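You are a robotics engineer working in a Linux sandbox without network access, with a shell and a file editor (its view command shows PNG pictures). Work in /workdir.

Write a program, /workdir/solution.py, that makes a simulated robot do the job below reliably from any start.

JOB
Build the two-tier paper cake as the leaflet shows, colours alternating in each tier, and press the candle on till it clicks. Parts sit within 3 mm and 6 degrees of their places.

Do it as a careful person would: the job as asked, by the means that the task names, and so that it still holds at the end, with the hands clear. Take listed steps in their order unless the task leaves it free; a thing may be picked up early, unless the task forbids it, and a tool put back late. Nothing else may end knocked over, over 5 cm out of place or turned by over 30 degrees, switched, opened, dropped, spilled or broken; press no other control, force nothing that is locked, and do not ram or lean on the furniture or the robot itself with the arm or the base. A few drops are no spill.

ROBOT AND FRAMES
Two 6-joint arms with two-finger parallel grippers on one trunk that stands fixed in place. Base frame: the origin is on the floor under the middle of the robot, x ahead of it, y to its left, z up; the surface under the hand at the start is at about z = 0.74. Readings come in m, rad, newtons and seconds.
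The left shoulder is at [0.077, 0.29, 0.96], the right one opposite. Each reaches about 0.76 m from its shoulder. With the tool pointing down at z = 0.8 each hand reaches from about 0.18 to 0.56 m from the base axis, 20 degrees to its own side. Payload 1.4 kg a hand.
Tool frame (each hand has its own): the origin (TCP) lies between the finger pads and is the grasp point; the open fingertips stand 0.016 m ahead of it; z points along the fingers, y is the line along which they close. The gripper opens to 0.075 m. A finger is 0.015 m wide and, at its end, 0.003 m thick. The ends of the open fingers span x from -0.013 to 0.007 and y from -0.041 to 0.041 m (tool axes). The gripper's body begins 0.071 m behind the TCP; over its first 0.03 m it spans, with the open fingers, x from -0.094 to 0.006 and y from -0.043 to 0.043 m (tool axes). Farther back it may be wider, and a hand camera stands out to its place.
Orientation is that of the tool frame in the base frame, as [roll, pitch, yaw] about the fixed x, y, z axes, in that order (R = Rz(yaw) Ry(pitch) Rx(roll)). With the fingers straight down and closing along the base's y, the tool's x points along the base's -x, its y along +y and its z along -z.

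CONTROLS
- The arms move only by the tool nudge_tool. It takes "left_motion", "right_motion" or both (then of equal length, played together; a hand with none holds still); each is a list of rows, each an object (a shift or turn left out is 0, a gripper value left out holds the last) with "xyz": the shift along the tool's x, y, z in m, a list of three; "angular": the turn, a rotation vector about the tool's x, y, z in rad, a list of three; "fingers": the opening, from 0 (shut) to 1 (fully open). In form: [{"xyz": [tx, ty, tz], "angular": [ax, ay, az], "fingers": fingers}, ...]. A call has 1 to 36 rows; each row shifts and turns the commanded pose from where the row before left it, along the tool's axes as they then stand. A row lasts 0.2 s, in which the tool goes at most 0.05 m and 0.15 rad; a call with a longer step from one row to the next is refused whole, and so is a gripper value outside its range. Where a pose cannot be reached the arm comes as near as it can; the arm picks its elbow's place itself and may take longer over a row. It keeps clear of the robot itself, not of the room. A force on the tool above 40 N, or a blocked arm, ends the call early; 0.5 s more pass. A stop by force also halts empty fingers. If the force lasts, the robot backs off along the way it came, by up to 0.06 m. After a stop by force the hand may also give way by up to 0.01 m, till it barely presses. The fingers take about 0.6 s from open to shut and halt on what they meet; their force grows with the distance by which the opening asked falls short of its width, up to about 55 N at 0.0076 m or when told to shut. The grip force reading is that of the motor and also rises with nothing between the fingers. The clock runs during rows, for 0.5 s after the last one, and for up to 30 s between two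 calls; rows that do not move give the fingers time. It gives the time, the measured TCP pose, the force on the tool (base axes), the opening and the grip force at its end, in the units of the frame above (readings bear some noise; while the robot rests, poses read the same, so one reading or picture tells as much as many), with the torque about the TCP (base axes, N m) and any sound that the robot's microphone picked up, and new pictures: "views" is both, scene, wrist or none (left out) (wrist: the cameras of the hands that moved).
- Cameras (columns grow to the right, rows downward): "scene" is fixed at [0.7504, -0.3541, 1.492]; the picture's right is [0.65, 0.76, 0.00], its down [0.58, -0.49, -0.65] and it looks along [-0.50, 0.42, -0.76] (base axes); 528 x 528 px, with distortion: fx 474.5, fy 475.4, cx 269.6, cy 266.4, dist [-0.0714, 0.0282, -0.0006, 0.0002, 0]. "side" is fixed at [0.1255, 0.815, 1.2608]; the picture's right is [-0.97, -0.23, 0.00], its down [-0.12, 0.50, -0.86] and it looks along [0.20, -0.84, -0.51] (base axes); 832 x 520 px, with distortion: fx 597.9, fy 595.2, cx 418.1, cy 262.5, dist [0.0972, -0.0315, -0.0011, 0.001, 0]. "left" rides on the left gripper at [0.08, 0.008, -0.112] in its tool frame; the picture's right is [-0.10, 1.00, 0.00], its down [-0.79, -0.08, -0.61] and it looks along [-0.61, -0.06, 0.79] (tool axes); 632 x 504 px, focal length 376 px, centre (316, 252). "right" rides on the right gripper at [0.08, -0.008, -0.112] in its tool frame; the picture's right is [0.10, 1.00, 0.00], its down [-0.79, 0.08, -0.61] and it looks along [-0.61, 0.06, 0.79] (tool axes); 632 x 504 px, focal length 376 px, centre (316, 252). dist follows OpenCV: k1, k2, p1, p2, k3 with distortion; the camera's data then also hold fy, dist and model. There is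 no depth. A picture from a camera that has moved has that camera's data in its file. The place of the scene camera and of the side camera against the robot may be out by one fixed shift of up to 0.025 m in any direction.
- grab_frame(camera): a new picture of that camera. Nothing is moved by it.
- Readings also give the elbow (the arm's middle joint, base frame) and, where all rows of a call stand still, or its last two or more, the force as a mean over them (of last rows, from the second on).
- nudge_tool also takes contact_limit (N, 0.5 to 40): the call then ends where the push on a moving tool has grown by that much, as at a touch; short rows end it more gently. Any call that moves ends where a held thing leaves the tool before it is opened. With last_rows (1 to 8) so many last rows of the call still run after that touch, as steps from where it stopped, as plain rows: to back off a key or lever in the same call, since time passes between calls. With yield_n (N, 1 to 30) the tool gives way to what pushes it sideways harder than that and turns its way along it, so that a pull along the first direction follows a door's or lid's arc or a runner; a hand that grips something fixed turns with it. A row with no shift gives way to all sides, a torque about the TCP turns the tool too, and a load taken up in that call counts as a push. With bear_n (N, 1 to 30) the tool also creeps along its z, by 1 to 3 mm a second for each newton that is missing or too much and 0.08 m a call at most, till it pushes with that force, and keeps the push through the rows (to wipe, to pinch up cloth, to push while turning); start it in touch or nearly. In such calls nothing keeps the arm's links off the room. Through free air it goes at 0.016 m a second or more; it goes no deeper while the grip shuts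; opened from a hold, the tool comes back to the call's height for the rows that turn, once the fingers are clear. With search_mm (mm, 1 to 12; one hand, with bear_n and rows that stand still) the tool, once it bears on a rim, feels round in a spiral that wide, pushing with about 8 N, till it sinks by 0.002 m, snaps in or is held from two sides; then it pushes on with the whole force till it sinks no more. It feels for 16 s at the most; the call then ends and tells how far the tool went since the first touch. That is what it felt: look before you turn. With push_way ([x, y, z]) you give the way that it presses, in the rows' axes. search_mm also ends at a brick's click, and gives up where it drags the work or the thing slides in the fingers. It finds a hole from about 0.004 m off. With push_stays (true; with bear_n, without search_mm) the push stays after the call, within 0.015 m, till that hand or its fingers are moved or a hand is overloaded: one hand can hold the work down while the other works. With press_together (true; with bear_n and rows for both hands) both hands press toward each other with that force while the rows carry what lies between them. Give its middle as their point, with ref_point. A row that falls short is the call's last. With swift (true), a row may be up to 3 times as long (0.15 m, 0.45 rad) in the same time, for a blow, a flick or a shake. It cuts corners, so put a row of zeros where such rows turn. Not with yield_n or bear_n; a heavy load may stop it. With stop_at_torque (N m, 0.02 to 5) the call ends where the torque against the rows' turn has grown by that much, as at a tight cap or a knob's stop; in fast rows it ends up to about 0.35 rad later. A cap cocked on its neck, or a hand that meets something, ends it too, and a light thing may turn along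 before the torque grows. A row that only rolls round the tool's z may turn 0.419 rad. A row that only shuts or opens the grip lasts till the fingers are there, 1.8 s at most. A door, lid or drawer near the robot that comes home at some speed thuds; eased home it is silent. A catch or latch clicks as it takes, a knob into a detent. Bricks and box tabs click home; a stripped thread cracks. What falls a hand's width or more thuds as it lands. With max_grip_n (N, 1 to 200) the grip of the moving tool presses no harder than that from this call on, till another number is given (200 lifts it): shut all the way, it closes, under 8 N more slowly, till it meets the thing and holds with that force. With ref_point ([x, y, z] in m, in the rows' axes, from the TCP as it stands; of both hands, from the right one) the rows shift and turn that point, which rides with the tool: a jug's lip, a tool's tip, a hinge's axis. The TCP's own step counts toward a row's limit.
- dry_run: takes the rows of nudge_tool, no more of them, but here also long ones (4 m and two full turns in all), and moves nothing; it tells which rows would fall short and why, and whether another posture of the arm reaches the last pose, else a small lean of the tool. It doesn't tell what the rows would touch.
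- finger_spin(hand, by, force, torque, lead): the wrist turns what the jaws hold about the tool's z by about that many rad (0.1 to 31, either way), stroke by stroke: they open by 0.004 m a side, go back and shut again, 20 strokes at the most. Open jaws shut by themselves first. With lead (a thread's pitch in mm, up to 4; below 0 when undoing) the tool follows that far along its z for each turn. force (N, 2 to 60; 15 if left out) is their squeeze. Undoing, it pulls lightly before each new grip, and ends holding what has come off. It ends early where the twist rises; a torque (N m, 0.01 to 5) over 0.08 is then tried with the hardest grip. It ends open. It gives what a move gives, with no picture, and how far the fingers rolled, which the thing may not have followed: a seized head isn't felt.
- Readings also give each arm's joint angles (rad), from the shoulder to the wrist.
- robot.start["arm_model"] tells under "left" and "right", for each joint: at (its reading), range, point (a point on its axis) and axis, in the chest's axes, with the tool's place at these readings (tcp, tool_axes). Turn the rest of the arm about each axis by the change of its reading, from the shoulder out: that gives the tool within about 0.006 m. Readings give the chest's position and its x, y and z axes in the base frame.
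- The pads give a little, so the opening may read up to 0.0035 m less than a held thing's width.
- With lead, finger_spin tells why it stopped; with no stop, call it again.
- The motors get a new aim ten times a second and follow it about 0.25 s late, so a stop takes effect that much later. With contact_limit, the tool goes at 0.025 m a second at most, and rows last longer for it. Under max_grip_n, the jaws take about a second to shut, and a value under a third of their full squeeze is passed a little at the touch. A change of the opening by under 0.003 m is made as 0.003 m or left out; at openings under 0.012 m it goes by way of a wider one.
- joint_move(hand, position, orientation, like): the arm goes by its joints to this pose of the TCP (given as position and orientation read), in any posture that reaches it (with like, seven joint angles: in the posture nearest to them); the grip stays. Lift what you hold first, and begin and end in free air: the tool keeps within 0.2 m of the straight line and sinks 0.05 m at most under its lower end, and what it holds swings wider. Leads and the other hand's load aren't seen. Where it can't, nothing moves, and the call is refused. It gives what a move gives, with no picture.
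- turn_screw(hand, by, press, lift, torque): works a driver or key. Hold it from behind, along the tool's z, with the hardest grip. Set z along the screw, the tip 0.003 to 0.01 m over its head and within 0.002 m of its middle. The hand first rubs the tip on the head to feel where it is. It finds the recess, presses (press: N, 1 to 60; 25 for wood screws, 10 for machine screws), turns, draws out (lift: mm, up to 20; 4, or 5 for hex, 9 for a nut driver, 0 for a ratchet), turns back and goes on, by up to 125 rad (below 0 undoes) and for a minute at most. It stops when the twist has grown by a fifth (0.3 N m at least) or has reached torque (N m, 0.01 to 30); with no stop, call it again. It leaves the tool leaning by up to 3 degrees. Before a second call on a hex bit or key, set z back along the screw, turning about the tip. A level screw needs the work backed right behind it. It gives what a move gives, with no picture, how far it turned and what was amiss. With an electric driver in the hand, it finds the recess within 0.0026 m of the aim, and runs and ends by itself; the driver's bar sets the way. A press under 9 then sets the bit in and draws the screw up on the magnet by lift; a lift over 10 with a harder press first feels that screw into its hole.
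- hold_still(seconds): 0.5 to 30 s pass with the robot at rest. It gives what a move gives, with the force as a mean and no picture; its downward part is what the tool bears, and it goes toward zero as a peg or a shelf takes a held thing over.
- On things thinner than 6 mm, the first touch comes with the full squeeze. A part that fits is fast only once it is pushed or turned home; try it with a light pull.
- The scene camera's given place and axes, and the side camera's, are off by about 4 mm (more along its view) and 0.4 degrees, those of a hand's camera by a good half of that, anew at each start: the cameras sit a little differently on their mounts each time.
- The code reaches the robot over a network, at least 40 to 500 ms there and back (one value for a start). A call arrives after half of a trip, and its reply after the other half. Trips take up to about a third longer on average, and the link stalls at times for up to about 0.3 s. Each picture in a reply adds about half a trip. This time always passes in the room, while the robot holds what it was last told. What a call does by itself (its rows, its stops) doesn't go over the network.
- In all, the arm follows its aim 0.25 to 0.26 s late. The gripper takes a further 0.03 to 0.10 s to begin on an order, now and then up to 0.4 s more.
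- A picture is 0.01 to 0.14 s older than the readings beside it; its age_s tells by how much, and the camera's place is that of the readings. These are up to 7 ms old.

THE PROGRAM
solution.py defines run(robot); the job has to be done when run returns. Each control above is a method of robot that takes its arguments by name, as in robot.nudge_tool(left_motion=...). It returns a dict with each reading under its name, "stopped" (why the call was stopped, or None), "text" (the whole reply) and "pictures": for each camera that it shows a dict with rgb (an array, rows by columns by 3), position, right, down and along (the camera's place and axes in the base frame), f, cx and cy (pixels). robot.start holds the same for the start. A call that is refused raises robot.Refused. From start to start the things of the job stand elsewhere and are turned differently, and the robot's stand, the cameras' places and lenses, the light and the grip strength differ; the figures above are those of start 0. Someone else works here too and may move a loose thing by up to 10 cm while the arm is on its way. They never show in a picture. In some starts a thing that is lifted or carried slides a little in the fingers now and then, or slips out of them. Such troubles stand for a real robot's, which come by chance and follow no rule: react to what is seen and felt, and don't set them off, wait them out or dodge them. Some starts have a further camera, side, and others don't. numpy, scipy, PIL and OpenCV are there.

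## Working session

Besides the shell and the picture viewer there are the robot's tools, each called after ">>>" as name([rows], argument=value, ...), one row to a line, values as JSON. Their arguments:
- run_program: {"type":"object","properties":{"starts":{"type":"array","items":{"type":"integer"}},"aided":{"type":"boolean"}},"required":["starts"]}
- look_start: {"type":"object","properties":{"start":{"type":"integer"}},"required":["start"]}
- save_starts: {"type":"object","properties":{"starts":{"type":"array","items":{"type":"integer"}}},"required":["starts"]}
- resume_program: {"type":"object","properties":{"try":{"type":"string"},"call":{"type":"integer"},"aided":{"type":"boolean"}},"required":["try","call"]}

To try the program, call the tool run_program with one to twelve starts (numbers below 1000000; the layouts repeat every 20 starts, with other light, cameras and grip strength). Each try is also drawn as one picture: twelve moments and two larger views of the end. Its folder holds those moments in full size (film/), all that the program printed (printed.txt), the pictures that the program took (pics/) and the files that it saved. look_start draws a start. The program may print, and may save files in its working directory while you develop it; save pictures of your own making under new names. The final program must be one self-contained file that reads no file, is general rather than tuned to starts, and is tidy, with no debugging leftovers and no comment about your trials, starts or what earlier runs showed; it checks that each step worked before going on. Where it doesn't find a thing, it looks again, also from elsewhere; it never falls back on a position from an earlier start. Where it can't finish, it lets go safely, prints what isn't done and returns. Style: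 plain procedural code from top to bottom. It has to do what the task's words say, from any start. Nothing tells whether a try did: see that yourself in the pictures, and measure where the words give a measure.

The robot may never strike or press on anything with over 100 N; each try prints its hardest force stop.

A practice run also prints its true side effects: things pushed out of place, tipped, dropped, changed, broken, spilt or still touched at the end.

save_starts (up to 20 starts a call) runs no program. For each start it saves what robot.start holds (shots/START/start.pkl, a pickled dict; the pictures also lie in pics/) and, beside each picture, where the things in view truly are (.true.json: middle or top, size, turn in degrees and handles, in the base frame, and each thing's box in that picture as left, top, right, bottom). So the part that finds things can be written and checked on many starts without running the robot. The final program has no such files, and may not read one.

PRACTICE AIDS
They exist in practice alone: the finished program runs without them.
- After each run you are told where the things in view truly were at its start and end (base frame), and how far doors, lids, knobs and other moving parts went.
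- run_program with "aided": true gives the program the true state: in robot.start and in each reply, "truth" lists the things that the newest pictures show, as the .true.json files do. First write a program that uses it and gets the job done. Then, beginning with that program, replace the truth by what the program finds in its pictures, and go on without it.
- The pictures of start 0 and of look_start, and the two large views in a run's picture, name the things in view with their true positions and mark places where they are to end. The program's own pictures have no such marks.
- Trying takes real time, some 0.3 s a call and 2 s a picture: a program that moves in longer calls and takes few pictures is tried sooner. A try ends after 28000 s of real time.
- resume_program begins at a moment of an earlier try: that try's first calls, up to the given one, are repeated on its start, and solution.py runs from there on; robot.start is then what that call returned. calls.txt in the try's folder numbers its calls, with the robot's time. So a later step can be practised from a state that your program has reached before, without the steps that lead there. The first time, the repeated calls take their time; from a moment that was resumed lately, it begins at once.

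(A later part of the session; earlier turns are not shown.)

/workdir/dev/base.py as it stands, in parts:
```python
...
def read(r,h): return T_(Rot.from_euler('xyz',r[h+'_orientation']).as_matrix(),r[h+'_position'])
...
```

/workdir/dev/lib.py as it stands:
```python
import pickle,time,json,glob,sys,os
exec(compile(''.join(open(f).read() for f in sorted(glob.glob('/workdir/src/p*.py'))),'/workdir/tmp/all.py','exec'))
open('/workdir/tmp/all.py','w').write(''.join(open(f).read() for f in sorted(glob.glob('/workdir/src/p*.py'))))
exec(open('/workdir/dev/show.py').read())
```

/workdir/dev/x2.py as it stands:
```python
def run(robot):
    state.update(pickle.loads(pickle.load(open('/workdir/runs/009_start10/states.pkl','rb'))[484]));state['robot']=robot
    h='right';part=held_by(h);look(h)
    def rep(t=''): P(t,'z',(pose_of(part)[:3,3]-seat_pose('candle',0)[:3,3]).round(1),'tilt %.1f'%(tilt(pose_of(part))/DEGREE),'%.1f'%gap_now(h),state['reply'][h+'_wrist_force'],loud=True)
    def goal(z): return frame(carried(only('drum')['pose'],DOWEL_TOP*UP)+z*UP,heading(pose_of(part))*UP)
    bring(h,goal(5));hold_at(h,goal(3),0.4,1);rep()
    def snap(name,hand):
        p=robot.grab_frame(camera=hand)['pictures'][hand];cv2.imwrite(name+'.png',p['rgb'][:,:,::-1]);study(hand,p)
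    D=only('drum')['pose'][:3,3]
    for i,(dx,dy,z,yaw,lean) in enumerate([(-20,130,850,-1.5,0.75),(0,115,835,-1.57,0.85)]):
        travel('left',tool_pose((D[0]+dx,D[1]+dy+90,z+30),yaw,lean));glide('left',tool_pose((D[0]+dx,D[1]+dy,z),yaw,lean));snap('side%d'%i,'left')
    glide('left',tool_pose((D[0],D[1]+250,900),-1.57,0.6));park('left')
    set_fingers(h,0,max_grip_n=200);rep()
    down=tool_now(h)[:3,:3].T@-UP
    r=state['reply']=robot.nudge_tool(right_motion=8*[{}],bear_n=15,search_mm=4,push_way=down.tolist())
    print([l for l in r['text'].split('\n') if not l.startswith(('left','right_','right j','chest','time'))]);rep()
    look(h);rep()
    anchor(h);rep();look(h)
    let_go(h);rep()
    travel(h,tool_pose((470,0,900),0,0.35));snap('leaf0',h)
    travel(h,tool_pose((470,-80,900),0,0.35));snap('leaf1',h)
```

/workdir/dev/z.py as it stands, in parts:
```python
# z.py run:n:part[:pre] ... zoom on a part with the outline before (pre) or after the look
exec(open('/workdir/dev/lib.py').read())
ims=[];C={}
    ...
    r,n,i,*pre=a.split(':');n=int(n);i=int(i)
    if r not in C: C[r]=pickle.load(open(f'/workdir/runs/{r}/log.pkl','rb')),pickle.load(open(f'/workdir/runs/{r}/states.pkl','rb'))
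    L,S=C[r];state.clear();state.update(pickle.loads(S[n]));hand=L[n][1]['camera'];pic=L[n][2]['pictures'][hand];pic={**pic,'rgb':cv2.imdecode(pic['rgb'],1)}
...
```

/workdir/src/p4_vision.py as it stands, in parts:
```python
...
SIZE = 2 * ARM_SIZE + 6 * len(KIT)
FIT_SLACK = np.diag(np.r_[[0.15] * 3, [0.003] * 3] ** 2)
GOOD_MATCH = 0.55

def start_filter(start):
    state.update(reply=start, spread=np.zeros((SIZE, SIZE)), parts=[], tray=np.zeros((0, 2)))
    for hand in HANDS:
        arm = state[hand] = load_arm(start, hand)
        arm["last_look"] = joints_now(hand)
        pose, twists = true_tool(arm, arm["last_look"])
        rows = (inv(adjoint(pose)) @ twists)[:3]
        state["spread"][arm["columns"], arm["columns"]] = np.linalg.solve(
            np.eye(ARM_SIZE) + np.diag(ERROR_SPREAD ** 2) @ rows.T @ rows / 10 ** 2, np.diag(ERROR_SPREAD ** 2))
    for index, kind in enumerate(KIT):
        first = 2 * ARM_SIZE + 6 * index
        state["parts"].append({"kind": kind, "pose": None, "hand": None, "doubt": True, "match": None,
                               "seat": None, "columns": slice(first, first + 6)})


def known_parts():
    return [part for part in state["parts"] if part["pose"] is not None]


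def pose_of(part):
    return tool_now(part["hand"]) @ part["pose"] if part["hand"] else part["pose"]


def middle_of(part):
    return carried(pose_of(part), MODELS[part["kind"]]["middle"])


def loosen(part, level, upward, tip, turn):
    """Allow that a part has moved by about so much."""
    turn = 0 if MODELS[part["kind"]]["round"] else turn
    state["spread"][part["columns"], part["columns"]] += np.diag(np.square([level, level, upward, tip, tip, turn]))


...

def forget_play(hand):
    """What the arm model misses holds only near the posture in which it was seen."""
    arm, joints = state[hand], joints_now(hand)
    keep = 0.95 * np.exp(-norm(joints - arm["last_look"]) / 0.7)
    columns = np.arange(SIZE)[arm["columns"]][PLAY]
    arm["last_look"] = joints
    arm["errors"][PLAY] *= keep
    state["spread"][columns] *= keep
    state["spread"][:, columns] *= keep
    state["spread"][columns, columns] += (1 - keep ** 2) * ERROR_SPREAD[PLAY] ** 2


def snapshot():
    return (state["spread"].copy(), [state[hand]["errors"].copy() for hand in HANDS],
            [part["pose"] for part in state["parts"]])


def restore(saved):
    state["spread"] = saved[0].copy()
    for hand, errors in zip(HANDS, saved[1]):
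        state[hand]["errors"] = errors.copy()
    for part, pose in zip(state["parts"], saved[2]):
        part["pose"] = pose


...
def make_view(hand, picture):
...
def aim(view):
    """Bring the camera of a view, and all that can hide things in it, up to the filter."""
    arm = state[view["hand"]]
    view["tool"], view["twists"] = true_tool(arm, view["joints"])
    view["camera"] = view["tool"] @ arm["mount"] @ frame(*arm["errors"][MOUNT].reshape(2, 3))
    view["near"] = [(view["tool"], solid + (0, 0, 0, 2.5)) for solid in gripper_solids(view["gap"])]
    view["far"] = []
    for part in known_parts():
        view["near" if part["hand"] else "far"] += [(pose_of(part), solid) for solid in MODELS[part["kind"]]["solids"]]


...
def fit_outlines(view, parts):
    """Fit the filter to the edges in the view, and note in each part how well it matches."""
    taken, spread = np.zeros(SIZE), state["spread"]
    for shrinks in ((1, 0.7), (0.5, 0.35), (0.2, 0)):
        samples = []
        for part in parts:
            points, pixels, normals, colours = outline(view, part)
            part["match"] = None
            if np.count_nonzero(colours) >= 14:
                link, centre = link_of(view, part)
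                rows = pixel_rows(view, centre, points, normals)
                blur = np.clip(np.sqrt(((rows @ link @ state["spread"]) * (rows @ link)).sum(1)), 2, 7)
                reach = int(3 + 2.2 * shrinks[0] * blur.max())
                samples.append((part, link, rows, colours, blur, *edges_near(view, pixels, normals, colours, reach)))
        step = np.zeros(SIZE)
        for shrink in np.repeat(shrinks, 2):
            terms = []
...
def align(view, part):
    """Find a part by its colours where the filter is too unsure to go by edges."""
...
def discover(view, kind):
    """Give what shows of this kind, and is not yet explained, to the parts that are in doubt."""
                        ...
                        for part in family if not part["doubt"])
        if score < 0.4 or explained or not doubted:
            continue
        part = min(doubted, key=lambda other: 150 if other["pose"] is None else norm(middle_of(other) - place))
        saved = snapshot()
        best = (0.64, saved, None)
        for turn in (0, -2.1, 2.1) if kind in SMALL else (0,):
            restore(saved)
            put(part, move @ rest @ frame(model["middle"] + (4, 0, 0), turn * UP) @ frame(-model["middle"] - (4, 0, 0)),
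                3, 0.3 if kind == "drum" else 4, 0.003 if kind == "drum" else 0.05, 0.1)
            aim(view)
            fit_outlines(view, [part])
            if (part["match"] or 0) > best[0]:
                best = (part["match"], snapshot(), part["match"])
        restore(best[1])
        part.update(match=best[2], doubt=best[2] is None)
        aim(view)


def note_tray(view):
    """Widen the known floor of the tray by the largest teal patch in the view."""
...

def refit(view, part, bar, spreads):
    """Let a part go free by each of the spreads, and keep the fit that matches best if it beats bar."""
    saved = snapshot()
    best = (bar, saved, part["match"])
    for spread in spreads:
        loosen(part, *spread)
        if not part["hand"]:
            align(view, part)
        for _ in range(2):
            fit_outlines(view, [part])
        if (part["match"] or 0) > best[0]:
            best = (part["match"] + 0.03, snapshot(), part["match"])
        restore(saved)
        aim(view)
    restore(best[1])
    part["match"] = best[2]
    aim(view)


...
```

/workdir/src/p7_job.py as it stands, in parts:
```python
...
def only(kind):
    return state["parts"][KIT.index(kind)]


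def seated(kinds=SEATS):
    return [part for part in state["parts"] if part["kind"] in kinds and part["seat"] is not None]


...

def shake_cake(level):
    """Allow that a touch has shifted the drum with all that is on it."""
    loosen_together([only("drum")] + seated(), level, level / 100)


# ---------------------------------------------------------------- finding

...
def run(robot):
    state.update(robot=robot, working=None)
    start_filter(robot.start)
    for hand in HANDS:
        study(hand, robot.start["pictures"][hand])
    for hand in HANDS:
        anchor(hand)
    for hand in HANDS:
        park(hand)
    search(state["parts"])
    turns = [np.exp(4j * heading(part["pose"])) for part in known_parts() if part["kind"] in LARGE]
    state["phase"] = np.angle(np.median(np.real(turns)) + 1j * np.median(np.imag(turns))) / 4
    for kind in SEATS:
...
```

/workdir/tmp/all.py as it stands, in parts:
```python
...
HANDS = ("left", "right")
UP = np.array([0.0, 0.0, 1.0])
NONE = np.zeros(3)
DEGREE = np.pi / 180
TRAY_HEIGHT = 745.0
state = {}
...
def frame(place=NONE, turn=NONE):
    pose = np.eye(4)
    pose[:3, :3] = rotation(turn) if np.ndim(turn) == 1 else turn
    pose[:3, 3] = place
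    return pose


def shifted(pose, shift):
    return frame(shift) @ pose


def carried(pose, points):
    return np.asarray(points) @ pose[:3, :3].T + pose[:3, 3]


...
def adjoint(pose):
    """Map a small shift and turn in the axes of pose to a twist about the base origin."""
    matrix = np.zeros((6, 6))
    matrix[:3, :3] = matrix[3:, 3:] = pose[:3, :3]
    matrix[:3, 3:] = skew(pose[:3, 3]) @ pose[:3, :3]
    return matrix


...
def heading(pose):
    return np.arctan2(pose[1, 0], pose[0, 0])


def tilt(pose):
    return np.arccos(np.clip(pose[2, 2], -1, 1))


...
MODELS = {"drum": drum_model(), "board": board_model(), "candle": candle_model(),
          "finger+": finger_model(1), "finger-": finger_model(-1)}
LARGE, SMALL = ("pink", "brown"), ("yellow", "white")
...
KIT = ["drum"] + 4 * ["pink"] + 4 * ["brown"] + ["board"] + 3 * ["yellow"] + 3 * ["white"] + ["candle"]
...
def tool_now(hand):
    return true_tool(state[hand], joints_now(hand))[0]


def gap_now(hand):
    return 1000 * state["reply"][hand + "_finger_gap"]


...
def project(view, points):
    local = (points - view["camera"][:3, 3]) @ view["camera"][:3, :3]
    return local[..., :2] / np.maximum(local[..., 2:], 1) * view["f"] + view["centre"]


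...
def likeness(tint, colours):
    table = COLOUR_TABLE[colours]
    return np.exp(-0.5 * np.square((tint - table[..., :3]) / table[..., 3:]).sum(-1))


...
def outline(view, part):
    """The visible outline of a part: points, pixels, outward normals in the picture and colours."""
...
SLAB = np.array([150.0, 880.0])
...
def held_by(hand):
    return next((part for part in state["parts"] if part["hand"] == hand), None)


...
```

View /workdir/tmp/m.png

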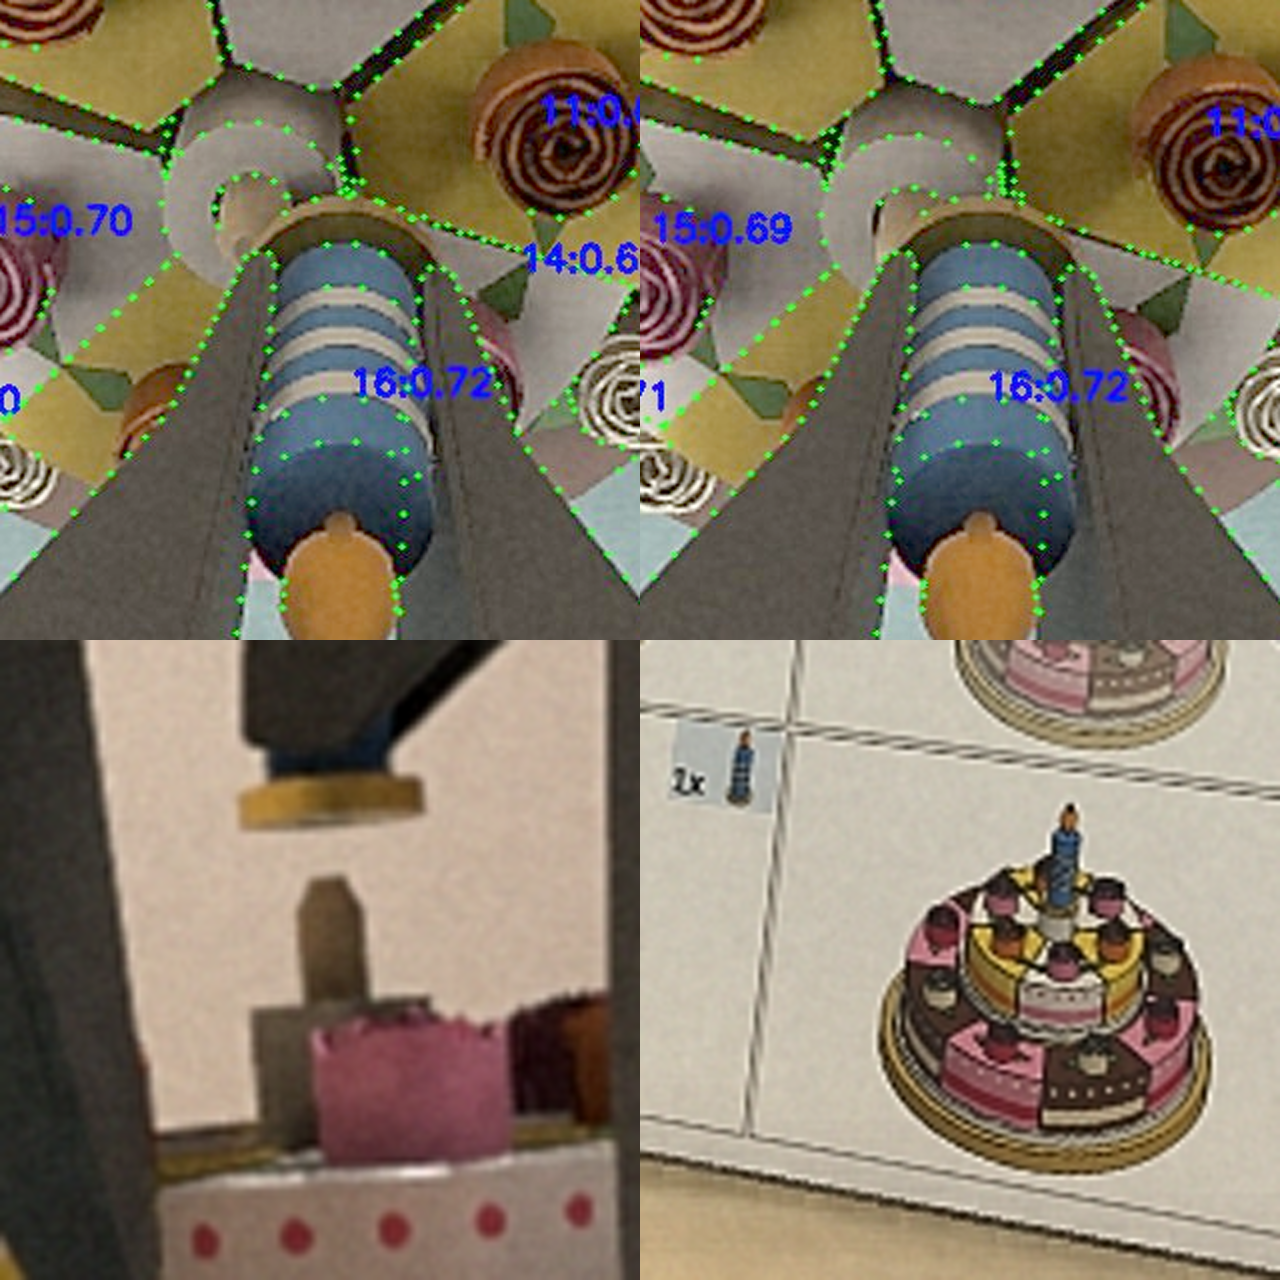

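```bash
cd /workdir; export OMP_NUM_THREADS=1; python3 - <<'E'
p='src/p4_vision.py';s=open(p).read()
a=s.index('def loosen(part');b=s.index('def forget_play')
s=s[:a]+'''def centre_of(part):
    return part["pose"] @ frame(MODELS[part["kind"]]["middle"])


def loosen(parts, pivot, spreads):
    """Allow that parts have moved as one, by about these shifts along and turns about the axes of pivot."""
    link = np.zeros((SIZE, 6))
    for part in parts:
        link[part["columns"]] = adjoint(inv(centre_of(part)) @ pivot) * spreads
        link[part["columns"]][5] *= not MODELS[part["kind"]]["round"]
    state["spread"] += link @ link.T


def loosen_level(parts, shift, turn, upward=0.0, tip=0.0):
    loosen(parts, centre_of(parts[0]), (shift, shift, upward, tip, tip, turn))


def put(part, pose):
    """Set the pose of a part afresh."""
    part["pose"] = pose
    state["spread"][part["columns"]] = state["spread"][:, part["columns"]] = 0
    loosen_level([part], 0.1, 0.002, 0.15, 0.002)


def pads_of(part):
    """A frame between the pads, with y along their line of closing and z along the held part's upright."""
    up = part["pose"][:3, 2]
    return frame((0.5, 0, 9), (0, np.arctan2(up[0], up[2]), 0))


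'''+s[b:]
s=s.replace('''"doubt": True, "match": None,
                               "seat": None,''','''"doubt": True, "match": None, "shown": 0,
                               "seat": None,''')
s=s.replace('''    view["far"] = []
''','''    view["far"] = [(np.eye(4), np.array([(1, 0, 0, SLAB[0]), (0, 0, 1, SLAB[1]), (0, 0, -1, -830)]))]
''')
s=s.replace('''            part["match"] = None
            if np.count_nonzero(colours) >= 14:''','''            part["match"], part["shown"] = None, np.count_nonzero(colours)
            if part["shown"] >= 14:''')
s=s.replace('''            put(part, move @ rest @ frame(model["middle"] + (4, 0, 0), turn * UP) @ frame(-model["middle"] - (4, 0, 0)),
                3, 0.3 if kind == "drum" else 4, 0.003 if kind == "drum" else 0.05, 0.1)
''','''            put(part, move @ rest @ frame(model["middle"] + (4, 0, 0), turn * UP) @ frame(-model["middle"] - (4, 0, 0)))
            loosen_level([part], 3, 0.1, *((6, 0.08) if kind == "board" else ()))
''')
a=s.index('def refit(')
s=s[:a]+'''def mean_match(parts):
    seen = [part for part in parts if part["match"] is not None]
    return np.average([part["match"] for part in seen], weights=[part["shown"] for part in seen]) if seen else 0


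def best_fit(view, parts, trials, bar):
    """Try moves of parts, each with its spreads and a handicap, and keep the one that matches best above bar."""
    saved = snapshot()
    best = (bar, saved, [part["match"] for part in parts])
    for pivot, move, spreads, handicap in trials:
        for part in parts:
            part["pose"] = pivot @ move @ inv(pivot) @ part["pose"]
        loosen(parts, pivot, spreads)
        aim(view)
        if spreads[0] > 2:
            for part in parts:
                align(view, part)
        fit_outlines(view, parts)
        if mean_match(parts) - handicap > best[0]:
            best = (mean_match(parts) - handicap, snapshot(), [part["match"] for part in parts])
        restore(saved)
    restore(best[1])
    for part, match in zip(parts, best[2]):
        part["match"] = match
    aim(view)


def follow_held(view, part):
    """Fit a held part, which may have slid down between the pads or swung about them."""
    pads, still = pads_of(part), np.eye(4)
    trials = [(pads, still, (0.1, 0.03, 0.2, 0.001, 0.004, 0.003), 0)]
    trials += [(pads, frame(-sink * UP), (0.5, 0.1, 1.5, 0.004, 0.02, 0.02), 0.04) for sink in (-3, 0, 3, 6, 9, 12, 16)]
    trials += [(pads, frame(NONE, (0, swing, 0)), (1, 0.1, 2, 0.01, 0.05, 0.08), 0.1) for swing in (-0.2, -0.1, 0, 0.1, 0.2)]
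    best_fit(view, [part], trials, 0.3)


def follow_nudged(view, parts):
    """Fit parts that no longer match where they were."""
    pivot, still = centre_of(parts[0]), np.eye(4)
    trials = [(pivot, still, (1.5, 1.5, 0, 0, 0, 0.04), 0), (pivot, still, (10, 10, 0, 0, 0, 0.2), 0.04)]
    if len(parts) == 1:
        trials.append((pivot, still, (3, 3, 4, 0.06, 0.06, 0.06), 0.1))
    best_fit(view, parts, trials, max(mean_match(parts) + 0.06, GOOD_MATCH))


def study(hand, picture):
    """Take in a new picture from a hand's camera."""
    forget_play(hand)
    view = make_view(hand, picture)
    fingers = [{"kind": kind, "hand": hand, "pose": frame((0, side * view["gap"] / 2, 0))}
               for kind, side in (("finger+", 1), ("finger-", -1))]
    for part in state["parts"]:
        part["match"] = None
    parts = standing = [part for part in known_parts() if not part["hand"]]
    for part in parts:
        if not part["doubt"]:
            align(view, part)
    saved = snapshot()
    for _ in range(4):
        fit_outlines(view, fingers + parts)
        poor = [part for part in parts if part["match"] is not None and part["match"] < FAIR_MATCH]
        if not poor:
            break
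        limit = (min(part["match"] for part in poor) + FAIR_MATCH) / 2
        parts = [part for part in parts if part["match"] is None or part["match"] > limit]
        restore(saved)
        aim(view)
    for part in standing:
        if part["match"] is not None and part["shown"] >= 30:
            if part["match"] < GOOD_MATCH and not part["doubt"] and not (part["kind"] == "drum" and seated()):
                follow_nudged(view, [part])
            part["doubt"] = part["match"] < (GOOD_MATCH if part["doubt"] else FAIR_MATCH - 0.05)
    if held_by(hand):
        follow_held(view, held_by(hand))
    for kind in dict.fromkeys(part["kind"] for part in state["parts"] if part["doubt"] and part["seat"] is None):
        if kind != "drum" or not seated():
            discover(view, kind)
    note_tray(view)
    return view


'''
s=s.replace("GOOD_MATCH = 0.55","GOOD_MATCH, FAIR_MATCH = 0.58, 0.5")
open(p,'w').write(s)

p='src/p7_job.py';s=open(p).read()
a=s.index('def shake_cake');b=s.index('# ---------------------------------------------------------------- finding')
s=s[:a]+'''def shake_cake(shift):
    """Allow that a touch has shifted the drum with all that is on it, and turned the board."""
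    loosen_level([only("drum")] + seated(), shift, shift / 100)
    if seated(SMALL):
        loosen_level(seated(("board",) + SMALL), 0.1 * shift, shift / 25)


def floor_height(kind):
    """How high a part of this kind stands when it is on the cake."""
    drum, board = MODELS["drum"], MODELS["board"]
    above_board = board["floor"] if kind in SMALL else board["hub"] if kind == "candle" else 0
    return TRAY_HEIGHT + (drum["floor"] if kind in LARGE else drum["hub"] + above_board)


def attach(hand, part, pose):
    """Note that the fingers have closed on a part that had this pose in the tool frame."""
    model = MODELS[part["kind"]]
    part.update(hand=hand, seat=None)
    put(part, shifted(pose, (0, -carried(pose, model["grip"] + 6 * UP)[1], 0)))
    loosen([part], pads_of(part), (0.5, 0.25, 0.5, 0.008, 0.008, 0.02))


def detach(part, height):
    """Note that a part has been let go, to stand level at this height."""
    pose, middle = pose_of(part), MODELS[part["kind"]]["middle"]
    part["hand"] = None
    put(part, frame(np.r_[carried(pose, middle)[:2], height + middle[2]], heading(pose) * UP) @ frame(-middle))
    loosen_level([part], 1.0, 0.03)
    if part["kind"] in ("board", "candle") and part["seat"] is not None:
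        tie_to_dowel(part)


def tie_to_dowel(part):
    """A part that is threaded on the dowel shares the drum's axis."""
    drum = only("drum")
    put(part, frame(np.r_[drum["pose"][:2, 3], floor_height(part["kind"])]))
    link = np.eye(SIZE)
    link[part["columns"], drum["columns"]] = adjoint(inv(centre_of(part)) @ centre_of(drum))
    state["spread"] = link @ state["spread"] @ link.T
    loosen_level([part], 0.25, 0)


'''+s[b:]
open(p,'w').write(s)
E
cat > dev/replay.py <<'E'
# replay the pictures of a run through the present filter
exec(open('/workdir/dev/lib.py').read())
CEN={'pink':(48.6,0,27),'brown':(48.6,0,27),'yellow':(31.8,0,23),'white':(31.8,0,23),'board':(0,0,25.5),'drum':(0,0,59),'candle':(0,0,33)}
def replay(r,each,stop=9999):
    L=pickle.load(open(f'/workdir/runs/{r}/log.pkl','rb'));S=pickle.load(open(f'/workdir/runs/{r}/states.pkl','rb'));state.clear();start_filter(L[0][2]);state['phase']=0
    for n,(name,kw,rep) in enumerate(L[:stop]):
        if name=='nudge_tool':
            h='left' if 'left_motion' in kw else 'right';f=kw[h+'_motion'][0].get('fingers');p=held_by(h)
            if f==0 and not p:
                T=tool_now(h);p=min(known_parts(),key=lambda p:norm(carried(p['pose'],MODELS[p['kind']].get('grip',(999,0,0)))-carried(T,(0,0,12))));attach(h,p,inv(T)@p['pose'])
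            elif f and p:
                on=norm((middle_of(p)-middle_of(only('drum')))[:2])<70
                for m in seated(LARGE if p['kind'] in LARGE else SMALL) if on else []: loosen_level([m],.6,.01)
                p['seat']=0 if on else None;detach(p,floor_height(p['kind']) if on else TRAY_HEIGHT)
            elif p and rep[h+'_finger_gap']<.008: detach(p,TRAY_HEIGHT);p['doubt']=True
        if name not in('grab_frame','dry_run'): state['reply']=rep
        for h in HANDS:
            if h in rep['pictures']:
                if held_by(h): shake_cake(.5)
                pic=rep['pictures'][h];pic={**pic,'rgb':cv2.imdecode(pic['rgb'],1)};v=study(h,pic);each(n,h,v,pic,rep,L)
def errors(rep,L):
    T=rep['truth'];D=[t for t in L[0][2]['truth']+T if 'drum' in t['name']][-1];E={}
    if only('drum')['pose'] is None: return E
    d0=carried(only('drum')['pose'],CEN['drum']);d1=np.array(D['centre'])*1e3
    for i,p in enumerate(state['parts']):
        C=[t for t in T if p['kind'] in t['name']]
        if p['match'] is None or not C or (norm(middle_of(p)-d0)>130 and not p['hand']): continue
        c=carried(pose_of(p),CEN[p['kind']])-d0+d1;t=min(C,key=lambda t:norm(np.array(t['centre'])*1e3-c))
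        E[i]=np.r_[c-np.array(t['centre'])*1e3,tilt(pose_of(p))/DEGREE,t['tilt'],p['match'],bool(p['hand'])]
    return E
if __name__=='__main__' and sys.argv[0].endswith('replay.py'):
    V=[];R={};last=[None]
    def each(n,h,v,pic,rep,L):
        E=errors(rep,L);p=held_by(h)
        V.append((n,h,pic,pickle.dumps({k:x for k,x in state.items()})))
        for i,e in E.items(): R.setdefault((state['parts'][i]['kind'],int(e[6])),[]).append(e)
        if p:
            i=[q is p for q in state['parts']].index(True)
            if i in E:
                if i!=last[0]: print('\n%d n%d'%(i,n),end=' ')
                last[0]=i;print((tool_now(h)[:3,:3].T@E[i][:3]).round().astype(int),'%.0f/%d m%.0f'%(E[i][3],E[i][4],100*E[i][5]),end=' ')
    replay(sys.argv[1],each);print()
    for k,e in sorted(R.items()): e=np.array(e);print(k,len(e),'mean',e[:,:3].mean(0).round(1),'sd',e[:,:3].std(0).round(1),'max',abs(e[:,:3]).max().round(1),'match',np.percentile(e[:,5],[0,10,50]))
    pickle.dump(V,open(f'/workdir/tmp/V_{sys.argv[1]}.pkl','wb'))
E
python3 dev/replay.py 009_start4 > tmp/a.txt 2>&1 & python3 dev/replay.py 009_start10 | cut -c1-130; wait; cut -c1-130 tmp/a.txt
```

```text
2 n25 [ 0 -1  0] 1/1 m80 [ 0  0 -1] 1/1 m81 [ 0  0 -1] 0/1 m80 [0 0 0] 0/1 m81 [ 0  0 -1] 0/1 m80 [ 0  0 -1] 0/1 m80 
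1 n59 [1 0 0] 0/1 m80 [0 0 0] 0/0 m81 [1 0 0] 0/0 m81 [0 0 0] 0/0 m82 
3 n82 [-1  1  1] 1/1 m68 [-1  1  1] 0/0 m70 [0 0 1] 0/0 m74 [-1  1  0] 1/0 m71 
4 n109 [-1  0  0] 1/0 m70 [-1  0  0] 0/0 m76 [-1  0  0] 1/1 m77 [-1  0  0] 0/0 m75 
6 n136 [0 1 1] 0/0 m66 [-1  1  0] 0/0 m67 [0 1 1] 0/0 m72 [0 1 0] 1/0 m71 
7 n164 [ 0 -1  1] 0/1 m79 [0 0 1] 0/1 m80 [0 0 0] 1/0 m80 [0 0 0] 0/1 m77 
5 n189 [0 0 2] 4/4 m64 [0 1 1] 4/4 m67 [-1  1  1] 3/4 m76 [-1  0  1] 1/1 m72 
8 n218 [-2  1  1] 0/0 m64 [-2  1  2] 0/1 m69 [-2  1  1] 0/1 m73 [-1  0  0] 1/1 m68 
9 n247 [1 0 1] 1/1 m65 [ 0 -1  1] 0/0 m64 [0 0 1] 0/0 m66 [0 0 0] 0/0 m64 
12 n272 [-2  1  2] 1/1 m68 [-1  0  2] 9/9 m65 [-2  1  2] 9/9 m60 [-1  0  2] 1/9 m70 
10 n303 [-2  0  1] 1/1 m59 [-1 -1  0] 1/0 m60 [-1  0  1] 0/0 m56 [-1  0  1] 10/10 m61 
11 n333 [0 0 1] 1/0 m70 [0 0 2] 7/7 m73 [0 0 1] 7/7 m74 [0 1 1] 7/8 m75 
15 n378 [-2  0  1] 2/1 m67 [-1  0  0] 7/6 m63 [-2  1  0] 6/6 m65 [-1  0  1] 6/6 m65 
14 n412 [0 1 1] 0/0 m74 [0 1 1] 0/1 m73 [0 0 1] 0/1 m71 [0 0 1] 0/0 m72 
13 n434 [-1  0  1] 1/1 m65 [-1  1  2] 0/0 m68 [0 1 1] 1/1 m67 [-1  1  1] 0/0 m67 
('board', 0) 36 mean [ 0.5  0.7 -0.2] sd [0.3 0.2 0.1] max 1.0 match [0.54 0.59 0.7 ]
('board', 1) 4 mean [ 0.3  0.2 -0.4] sd [0.4 0.4 0.4] max 0.8 match [0.64 0.64 0.64]
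('brown', 0) 159 mean [ 0.3  0.3 -0.3] sd [0.6 0.5 0.1] max 1.8 match [0.49 0.64 0.72]
('brown', 1) 16 mean [ 0.9 -0.1 -0.7] sd [0.6 0.5 0.5] max 2.1 match [0.64 0.65 0.71]
('drum', 0) 100 mean [0. 0. 0.] sd [0. 0. 0.] max 0.0 match [0.24 0.5  0.72]
('pink', 0) 227 mean [ 0.5  0.5 -0.3] sd [0.6 0.4 0.2] max 1.8 match [0.54 0.7  0.77]
('pink', 1) 18 mean [0.3 0.2 0. ] sd [0.7 0.5 0.6] max 1.5 match [0.68 0.7  0.8 ]
('white', 0) 27 mean [ 0.6  0.3 -1.3] sd [0.7 0.4 0. ] max 1.8 match [0.63 0.68 0.74]
('white', 1) 12 mean [ 0.9  0.  -1.1] sd [0.5 0.3 0.5] max 2.2 match [0.63 0.65 0.67]
('yellow', 0) 65 mean [ 0.6  0.3 -1.3] sd [0.9 0.8 1. ] max 4.3 match [0.43 0.64 0.74]
('yellow', 1) 12 mean [ 0.7  0.5 -1.4] sd [0.6 0.7 0.6] max 2.6 match [0.56 0.59 0.66]

2 n39 [1 1 0] 1/1 m71 [ 1  1 -1] 3/3 m68 [ 0  1 -1] 3/4 m68 [0 1 0] 3/3 m70 [ 1  0 -1] 3/4 m68 [1 1 0] 3/3 m68 [ 1  1 -1] 4/4 m69 
1 n83 [-1  0  0] 0/1 m77 [ 0  1 -1] 0/0 m78 [-1  0  0] 0/0 m81 [-1  1  0] 0/0 m81 
4 n139 [2 1 0] 2/2 m70 [2 0 0] 1/1 m74 [2 1 0] 1/1 m76 [1 0 0] 1/1 m73 
6 n164 [ 0 -2  1] 1/1 m67 [ 0 -2  1] 1/0 m67 [ 0 -1  1] 0/0 m72 [-1 -1  2] 1/0 m69 
8 n187 [-1  1  1] 1/1 m76 [-1  1  1] 2/2 m76 [-1  1  0] 3/2 m65 [-1  1  0] 2/2 m78 
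5 n215 [-2 -2 19] 1/1 m69 [-2 -1 19] 1/1 m68 [-5 -2 24] 3/1 m62 [-5 -2 24] 3/1 m62 
7 n243 [0 0 1] 0/0 m64 [0 0 1] 0/1 m67 [0 0 1] 0/1 m72 [0 0 2] 1/1 m71 
9 n271 [0 0 0] 1/1 m65 [-1  1  0] 0/0 m64 [0 0 0] 0/0 m64 [0 1 0] 0/0 m63 [-1  0 -1] 0/0 m65 [0 0 0] 0/1 m64 
10 n308 [0 0 1] 1/1 m65 [1 0 0] 4/4 m62 [1 0 0] 4/4 m62 [ 7  1 -3] 19/2 m72 [ 7  1 -2] 21/4 m70 [ 8  1 -2] 22/3 m70 [ 8  1 -3] 22/
12 n351 [0 1 1] 1/1 m62 [0 0 2] 1/1 m65 [0 1 1] 1/1 m63 [0 0 1] 1/1 m69 
11 n378 [-1  1  1] 5/4 m74 [-2  0  2] 6/5 m78 [-1  0  2] 0/1 m75 [-1  0  1] 0/1 m77 
13 n533 [0 1 1] 1/1 m73 [-1  1  2] 1/1 m74 [-1  1  2] 0/1 m77 [-1  0  1] 0/1 m77 
('board', 0) 45 mean [0.2 0.1 0. ] sd [0.4 0.4 0.1] max 0.9 match [0.34 0.65 0.72]
('board', 1) 6 mean [-0.4 -0.3  0. ] sd [0.3 0.2 0.3] max 0.7 match [0.63 0.64 0.64]
('brown', 0) 118 mean [-0.5  0.1  0.1] sd [0.8 0.8 0.2] max 1.6 match [0.37 0.54 0.68]
('brown', 1) 16 mean [ 0.4 -1.  -6.1] sd [1.1 1.7 9. ] max 24.2 match [0.62 0.63 0.69]
('drum', 0) 121 mean [0. 0. 0.] sd [0. 0. 0.] max 0.0 match [0.39 0.54 0.74]
('pink', 0) 180 mean [-0.   0.6  0.1] sd [1.1 0.7 0. ] max 2.0 match [0.44 0.7  0.78]
('pink', 1) 16 mean [-0.5  0.6  0.3] sd [0.9 0.6 0.3] max 2.0 match [0.68 0.68 0.71]
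('white', 0) 2 mean [ 0.3  0.5 -0.8] sd [0.  0.1 0.1] max 0.9 match [0.71 0.72 0.75]
('white', 1) 4 mean [ 1.1 -0.1 -1.5] sd [0.3 0.4 0.3] max 1.9 match [0.73 0.73 0.75]
('yellow', 0) 70 mean [ 0.1  0.1 -0.9] sd [0.7 0.7 0.2] max 1.7 match [0.67 0.7  0.72]
('yellow', 1) 16 mean [-1.7  1.2  0.2] sd [2.9 2.1 2.1] max 6.0 match [0.62 0.62 0.69]
```

```bash
cd /workdir; export OMP_NUM_THREADS=1; cat > dev/cal.py <<'E'
exec(open('/workdir/dev/lib.py').read())
G=np.arange(-3,3.01,.2);DR,DZ=np.meshgrid(G,G,indexing='ij');SC={}
def classes(kind):
    m=MODELS[kind];E=m['edges'];out=[];rx=m['grip'][0] if 'grip' in m else 0
    for e in E:
        if abs(e[5])>.9: out.append((None,NONE));continue
        n=np.cross(e[3:6],UP);r=np.hypot(e[0]-rx,e[1])
        if m['round']: key='r%.1f z%.1f'%(r,e[2]);c=NONE
        elif r<9.6 and e[2]>1: key='rose r%.1f z%.1f'%(r,e[2]);c=np.array([rx,0,0])
        else: c=m['middle'];n0=n*np.sign(n@(e[:3]-c));key=('arc' if n0[0]>.5 else 'tip' if n0[0]<-.9 else 'side')+' z%.1f'%e[2]
        out.append((key,n*np.sign(n@(e[:3]-c))))
    return out
CL={k:classes(k) for k in set(KIT)}
for r in sys.argv[1:]:
  for n,h,pic,st in pickle.load(open(f'/workdir/tmp/V_{r}.pkl','rb')):
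    state.clear();state.update(pickle.loads(st));v=make_view(h,pic)
    for p in known_parts():
        if not p['match'] or p['match']<.55 or (p['hand'] and not MODELS[p['kind']]['round']): continue
        k=p['kind'];T=pose_of(p);E=MODELS[k]['edges'];pts,px,nr,col=outline(v,p);loc=carried(inv(T),pts)
        if norm(v['camera'][:3,3]-middle_of(p))>260: continue
        j=norm(loc[:,None]-E[:,:3],axis=2);ok=j.min(1)<1e-3;j=j.argmin(1)
        steps=np.arange(-14,14.1,.5);xy=(px[:,None]+steps[:,None]*nr[:,None]).astype(np.float32)
        lab=cv2.remap(v['lab'],xy,None,cv2.INTER_LINEAR);tint=cv2.remap(v['tint'],xy,None,cv2.INTER_LINEAR)
        sl=norm(lab[:,6:-2]-lab[:,2:-6],axis=2);like=np.sqrt(likeness(tint[:,:-8],col[:,None]));pk=np.pad((sl[:,1:-1]>sl[:,:-2])&(sl[:,1:-1]>=sl[:,2:]),((0,0),(1,1)))
        prof=cv2.GaussianBlur((pk*sl**2/(sl**2+16)*(.05+.95*like)).astype(np.float32),(9,1),1.4)*3.5
        for a in np.flatnonzero(ok):
            key,out=CL[k][j[a]]
            if key is None: continue
            dr=(project(v,pts[a]+T[:3,:3]@out)-px[a])@nr[a];dz=(project(v,pts[a]+T[:3,2])-px[a])@nr[a]
            s=SC.setdefault(('large' if k in LARGE else 'small' if k in SMALL else k,key,'held' if p['hand'] else '','on' if k in SMALL and p['seat'] is not None else ''),[0,0]);s[0]=s[0]+np.interp(DR*dr+DZ*dz,steps[4:-4],prof[a]);s[1]+=1
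for k,(s,n) in sorted(SC.items()):
    s=s/n;i,j=np.unravel_index(s.argmax(),s.shape);print(' '.join(k).ljust(30),n,'now %.2f best %.2f at dr %.1f dz %.1f | dr only %.1f (%.2f)'%(s[15,15],s.max(),G[i],G[j],G[s[:,15].argmax()],s[:,15].max()))
E
python3 dev/cal.py 009_start4 009_start10
```

```text
board r10.5 z2.9               68 now 0.45 best 0.52 at dr -0.4 dz -0.6 | dr only -0.2 (0.51)
board r10.5 z2.9 held          12 now 0.34 best 0.35 at dr 0.6 dz 2.8 | dr only 0.0 (0.34)
board r10.5 z50.6              507 now 0.67 best 0.67 at dr 0.0 dz 0.0 | dr only 0.0 (0.67)
board r10.5 z50.6 held         48 now 0.26 best 0.26 at dr 0.0 dz 0.0 | dr only 0.0 (0.26)
board r10.6 z2.9               92 now 0.45 best 0.53 at dr -0.2 dz 0.2 | dr only -0.2 (0.52)
board r10.6 z2.9 held          28 now 0.34 best 0.34 at dr 0.0 dz 0.0 | dr only 0.0 (0.34)
board r10.6 z50.6              752 now 0.67 best 0.67 at dr 0.0 dz 0.0 | dr only 0.0 (0.67)
board r10.6 z50.6 held         61 now 0.15 best 0.18 at dr -0.2 dz 0.0 | dr only -0.2 (0.18)
board r4.4 z50.6               515 now 0.69 best 0.71 at dr 0.2 dz 0.4 | dr only 0.2 (0.70)
board r4.4 z50.6 held          109 now 0.19 best 0.25 at dr 0.2 dz 0.0 | dr only 0.2 (0.25)
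board r52.4 z2.9               1177 now 0.55 best 0.55 at dr 0.0 dz 0.0 | dr only 0.0 (0.55)
board r52.4 z2.9 held          309 now 0.38 best 0.42 at dr -0.2 dz 1.2 | dr only 0.2 (0.41)
board r52.4 z8.9               2495 now 0.72 best 0.72 at dr 0.0 dz 0.0 | dr only 0.0 (0.72)
board r52.4 z8.9 held          540 now 0.72 best 0.72 at dr 0.0 dz 0.0 | dr only 0.0 (0.72)
board r55.8 z8.9               2680 now 0.62 best 0.62 at dr 0.0 dz 0.0 | dr only 0.0 (0.62)
board r55.8 z8.9 held          538 now 0.66 best 0.66 at dr 0.0 dz 0.0 | dr only 0.0 (0.66)
board r56.2 z0.0               74 now 0.84 best 0.84 at dr 0.0 dz 0.0 | dr only 0.0 (0.84)
board r56.2 z2.9               1328 now 0.02 best 0.44 at dr -3.0 dz -1.4 | dr only -3.0 (0.23)
board r56.2 z2.9 held          330 now 0.01 best 0.36 at dr -3.0 dz -1.6 | dr only -3.0 (0.19)
candle r11.0 z0.0              223 now 0.79 best 0.80 at dr -0.2 dz -0.2 | dr only -0.2 (0.80)
candle r11.0 z0.0 held         62 now 0.82 best 0.82 at dr 0.0 dz 0.0 | dr only 0.0 (0.82)
candle r11.0 z3.9              115 now 0.26 best 0.26 at dr 0.0 dz -0.4 | dr only -0.2 (0.26)
candle r7.4 z3.9               191 now 0.70 best 0.72 at dr 0.0 dz -0.4 | dr only 0.2 (0.71)
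candle r7.4 z3.9 held          30 now 0.72 best 0.73 at dr -0.2 dz -0.6 | dr only 0.0 (0.72)
candle r7.4 z45.1              337 now 0.63 best 0.63 at dr 0.0 dz 0.0 | dr only 0.0 (0.63)
candle r7.4 z45.1 held         44 now 0.42 best 0.52 at dr -0.2 dz 0.0 | dr only -0.2 (0.52)
candle r7.5 z15.0              163 now 0.58 best 0.59 at dr 0.4 dz 0.8 | dr only 0.0 (0.58)
candle r7.5 z15.0 held         30 now 0.71 best 0.71 at dr 0.0 dz 0.0 | dr only 0.0 (0.71)
candle r7.5 z38.0              161 now 0.64 best 0.73 at dr -0.2 dz -0.6 | dr only 0.2 (0.70)
candle r7.5 z38.0 held         34 now 0.51 best 0.70 at dr 1.0 dz 1.2 | dr only 0.2 (0.64)
drum r12.5 z12.1               108 now 0.57 best 0.57 at dr 0.0 dz 0.0 | dr only 0.0 (0.57)
drum r12.5 z52.3               838 now 0.70 best 0.70 at dr 0.0 dz 0.0 | dr only 0.0 (0.70)
drum r86.7 z12.1               1648 now 0.62 best 0.63 at dr 0.4 dz -0.6 | dr only 0.0 (0.62)
drum r86.7 z18.9               2619 now 0.67 best 0.67 at dr 0.0 dz 0.0 | dr only 0.0 (0.67)
drum r90.4 z18.9               2809 now 0.61 best 0.61 at dr -0.2 dz 0.2 | dr only 0.0 (0.61)
drum r96.6 z0.0                301 now 0.74 best 0.79 at dr 0.2 dz 0.0 | dr only 0.2 (0.79)
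drum r96.6 z12.1               2123 now 0.21 best 0.27 at dr 0.0 dz -0.8 | dr only -0.4 (0.26)
large arc z0.0                 1134 now 0.65 best 0.66 at dr -0.2 dz 0.0 | dr only -0.2 (0.66)
large arc z39.7                7974 now 0.61 best 0.61 at dr 0.0 dz 0.0 | dr only 0.0 (0.61)
large rose r8.2 z39.7          1398 now 0.20 best 0.26 at dr 1.0 dz 0.6 | dr only 0.8 (0.25)
large rose r9.0 z53.4          3053 now 0.38 best 0.44 at dr -3.0 dz -1.0 | dr only -1.6 (0.42)
large side z0.0                1811 now 0.74 best 0.74 at dr 0.0 dz 0.0 | dr only 0.0 (0.74)
large side z39.7               13090 now 0.63 best 0.63 at dr 0.0 dz 0.0 | dr only 0.0 (0.63)
large tip z39.7                779 now 0.60 best 0.60 at dr 0.0 dz 0.0 | dr only 0.0 (0.60)
small arc z0.0                 127 now 0.65 best 0.70 at dr -0.2 dz 0.0 | dr only -0.2 (0.70)
small arc z0.0  on             86 now 0.40 best 0.64 at dr 2.6 dz -2.4 | dr only 3.0 (0.60)
small arc z31.7                1204 now 0.71 best 0.71 at dr 0.0 dz 0.0 | dr only 0.0 (0.71)
small arc z31.7  on            1369 now 0.58 best 0.58 at dr 0.0 dz 0.0 | dr only 0.0 (0.58)
small rose r8.2 z31.7          471 now 0.23 best 0.26 at dr 1.8 dz 1.0 | dr only 1.2 (0.25)
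small rose r8.2 z31.7  on      271 now 0.19 best 0.24 at dr 1.6 dz 0.4 | dr only 1.4 (0.24)
small rose r9.0 z45.4          737 now 0.34 best 0.42 at dr -2.8 dz -1.2 | dr only -2.2 (0.40)
small rose r9.0 z45.4  on      820 now 0.29 best 0.43 at dr -2.2 dz -2.6 | dr only -2.4 (0.43)
small side z0.0                1146 now 0.66 best 0.66 at dr 0.0 dz 0.0 | dr only 0.0 (0.66)
small side z0.0  on            516 now 0.80 best 0.80 at dr 0.0 dz 0.0 | dr only 0.0 (0.80)
small side z31.7               2542 now 0.63 best 0.63 at dr 0.0 dz 0.0 | dr only 0.0 (0.63)
small side z31.7  on           2953 now 0.62 best 0.62 at dr 0.0 dz 0.0 | dr only 0.0 (0.62)
small tip z31.7                348 now 0.50 best 0.50 at dr 0.0 dz 0.0 | dr only 0.0 (0.50)
small tip z31.7  on            223 now 0.63 best 0.63 at dr 0.0 dz 0.0 | dr only 0.0 (0.63)
```

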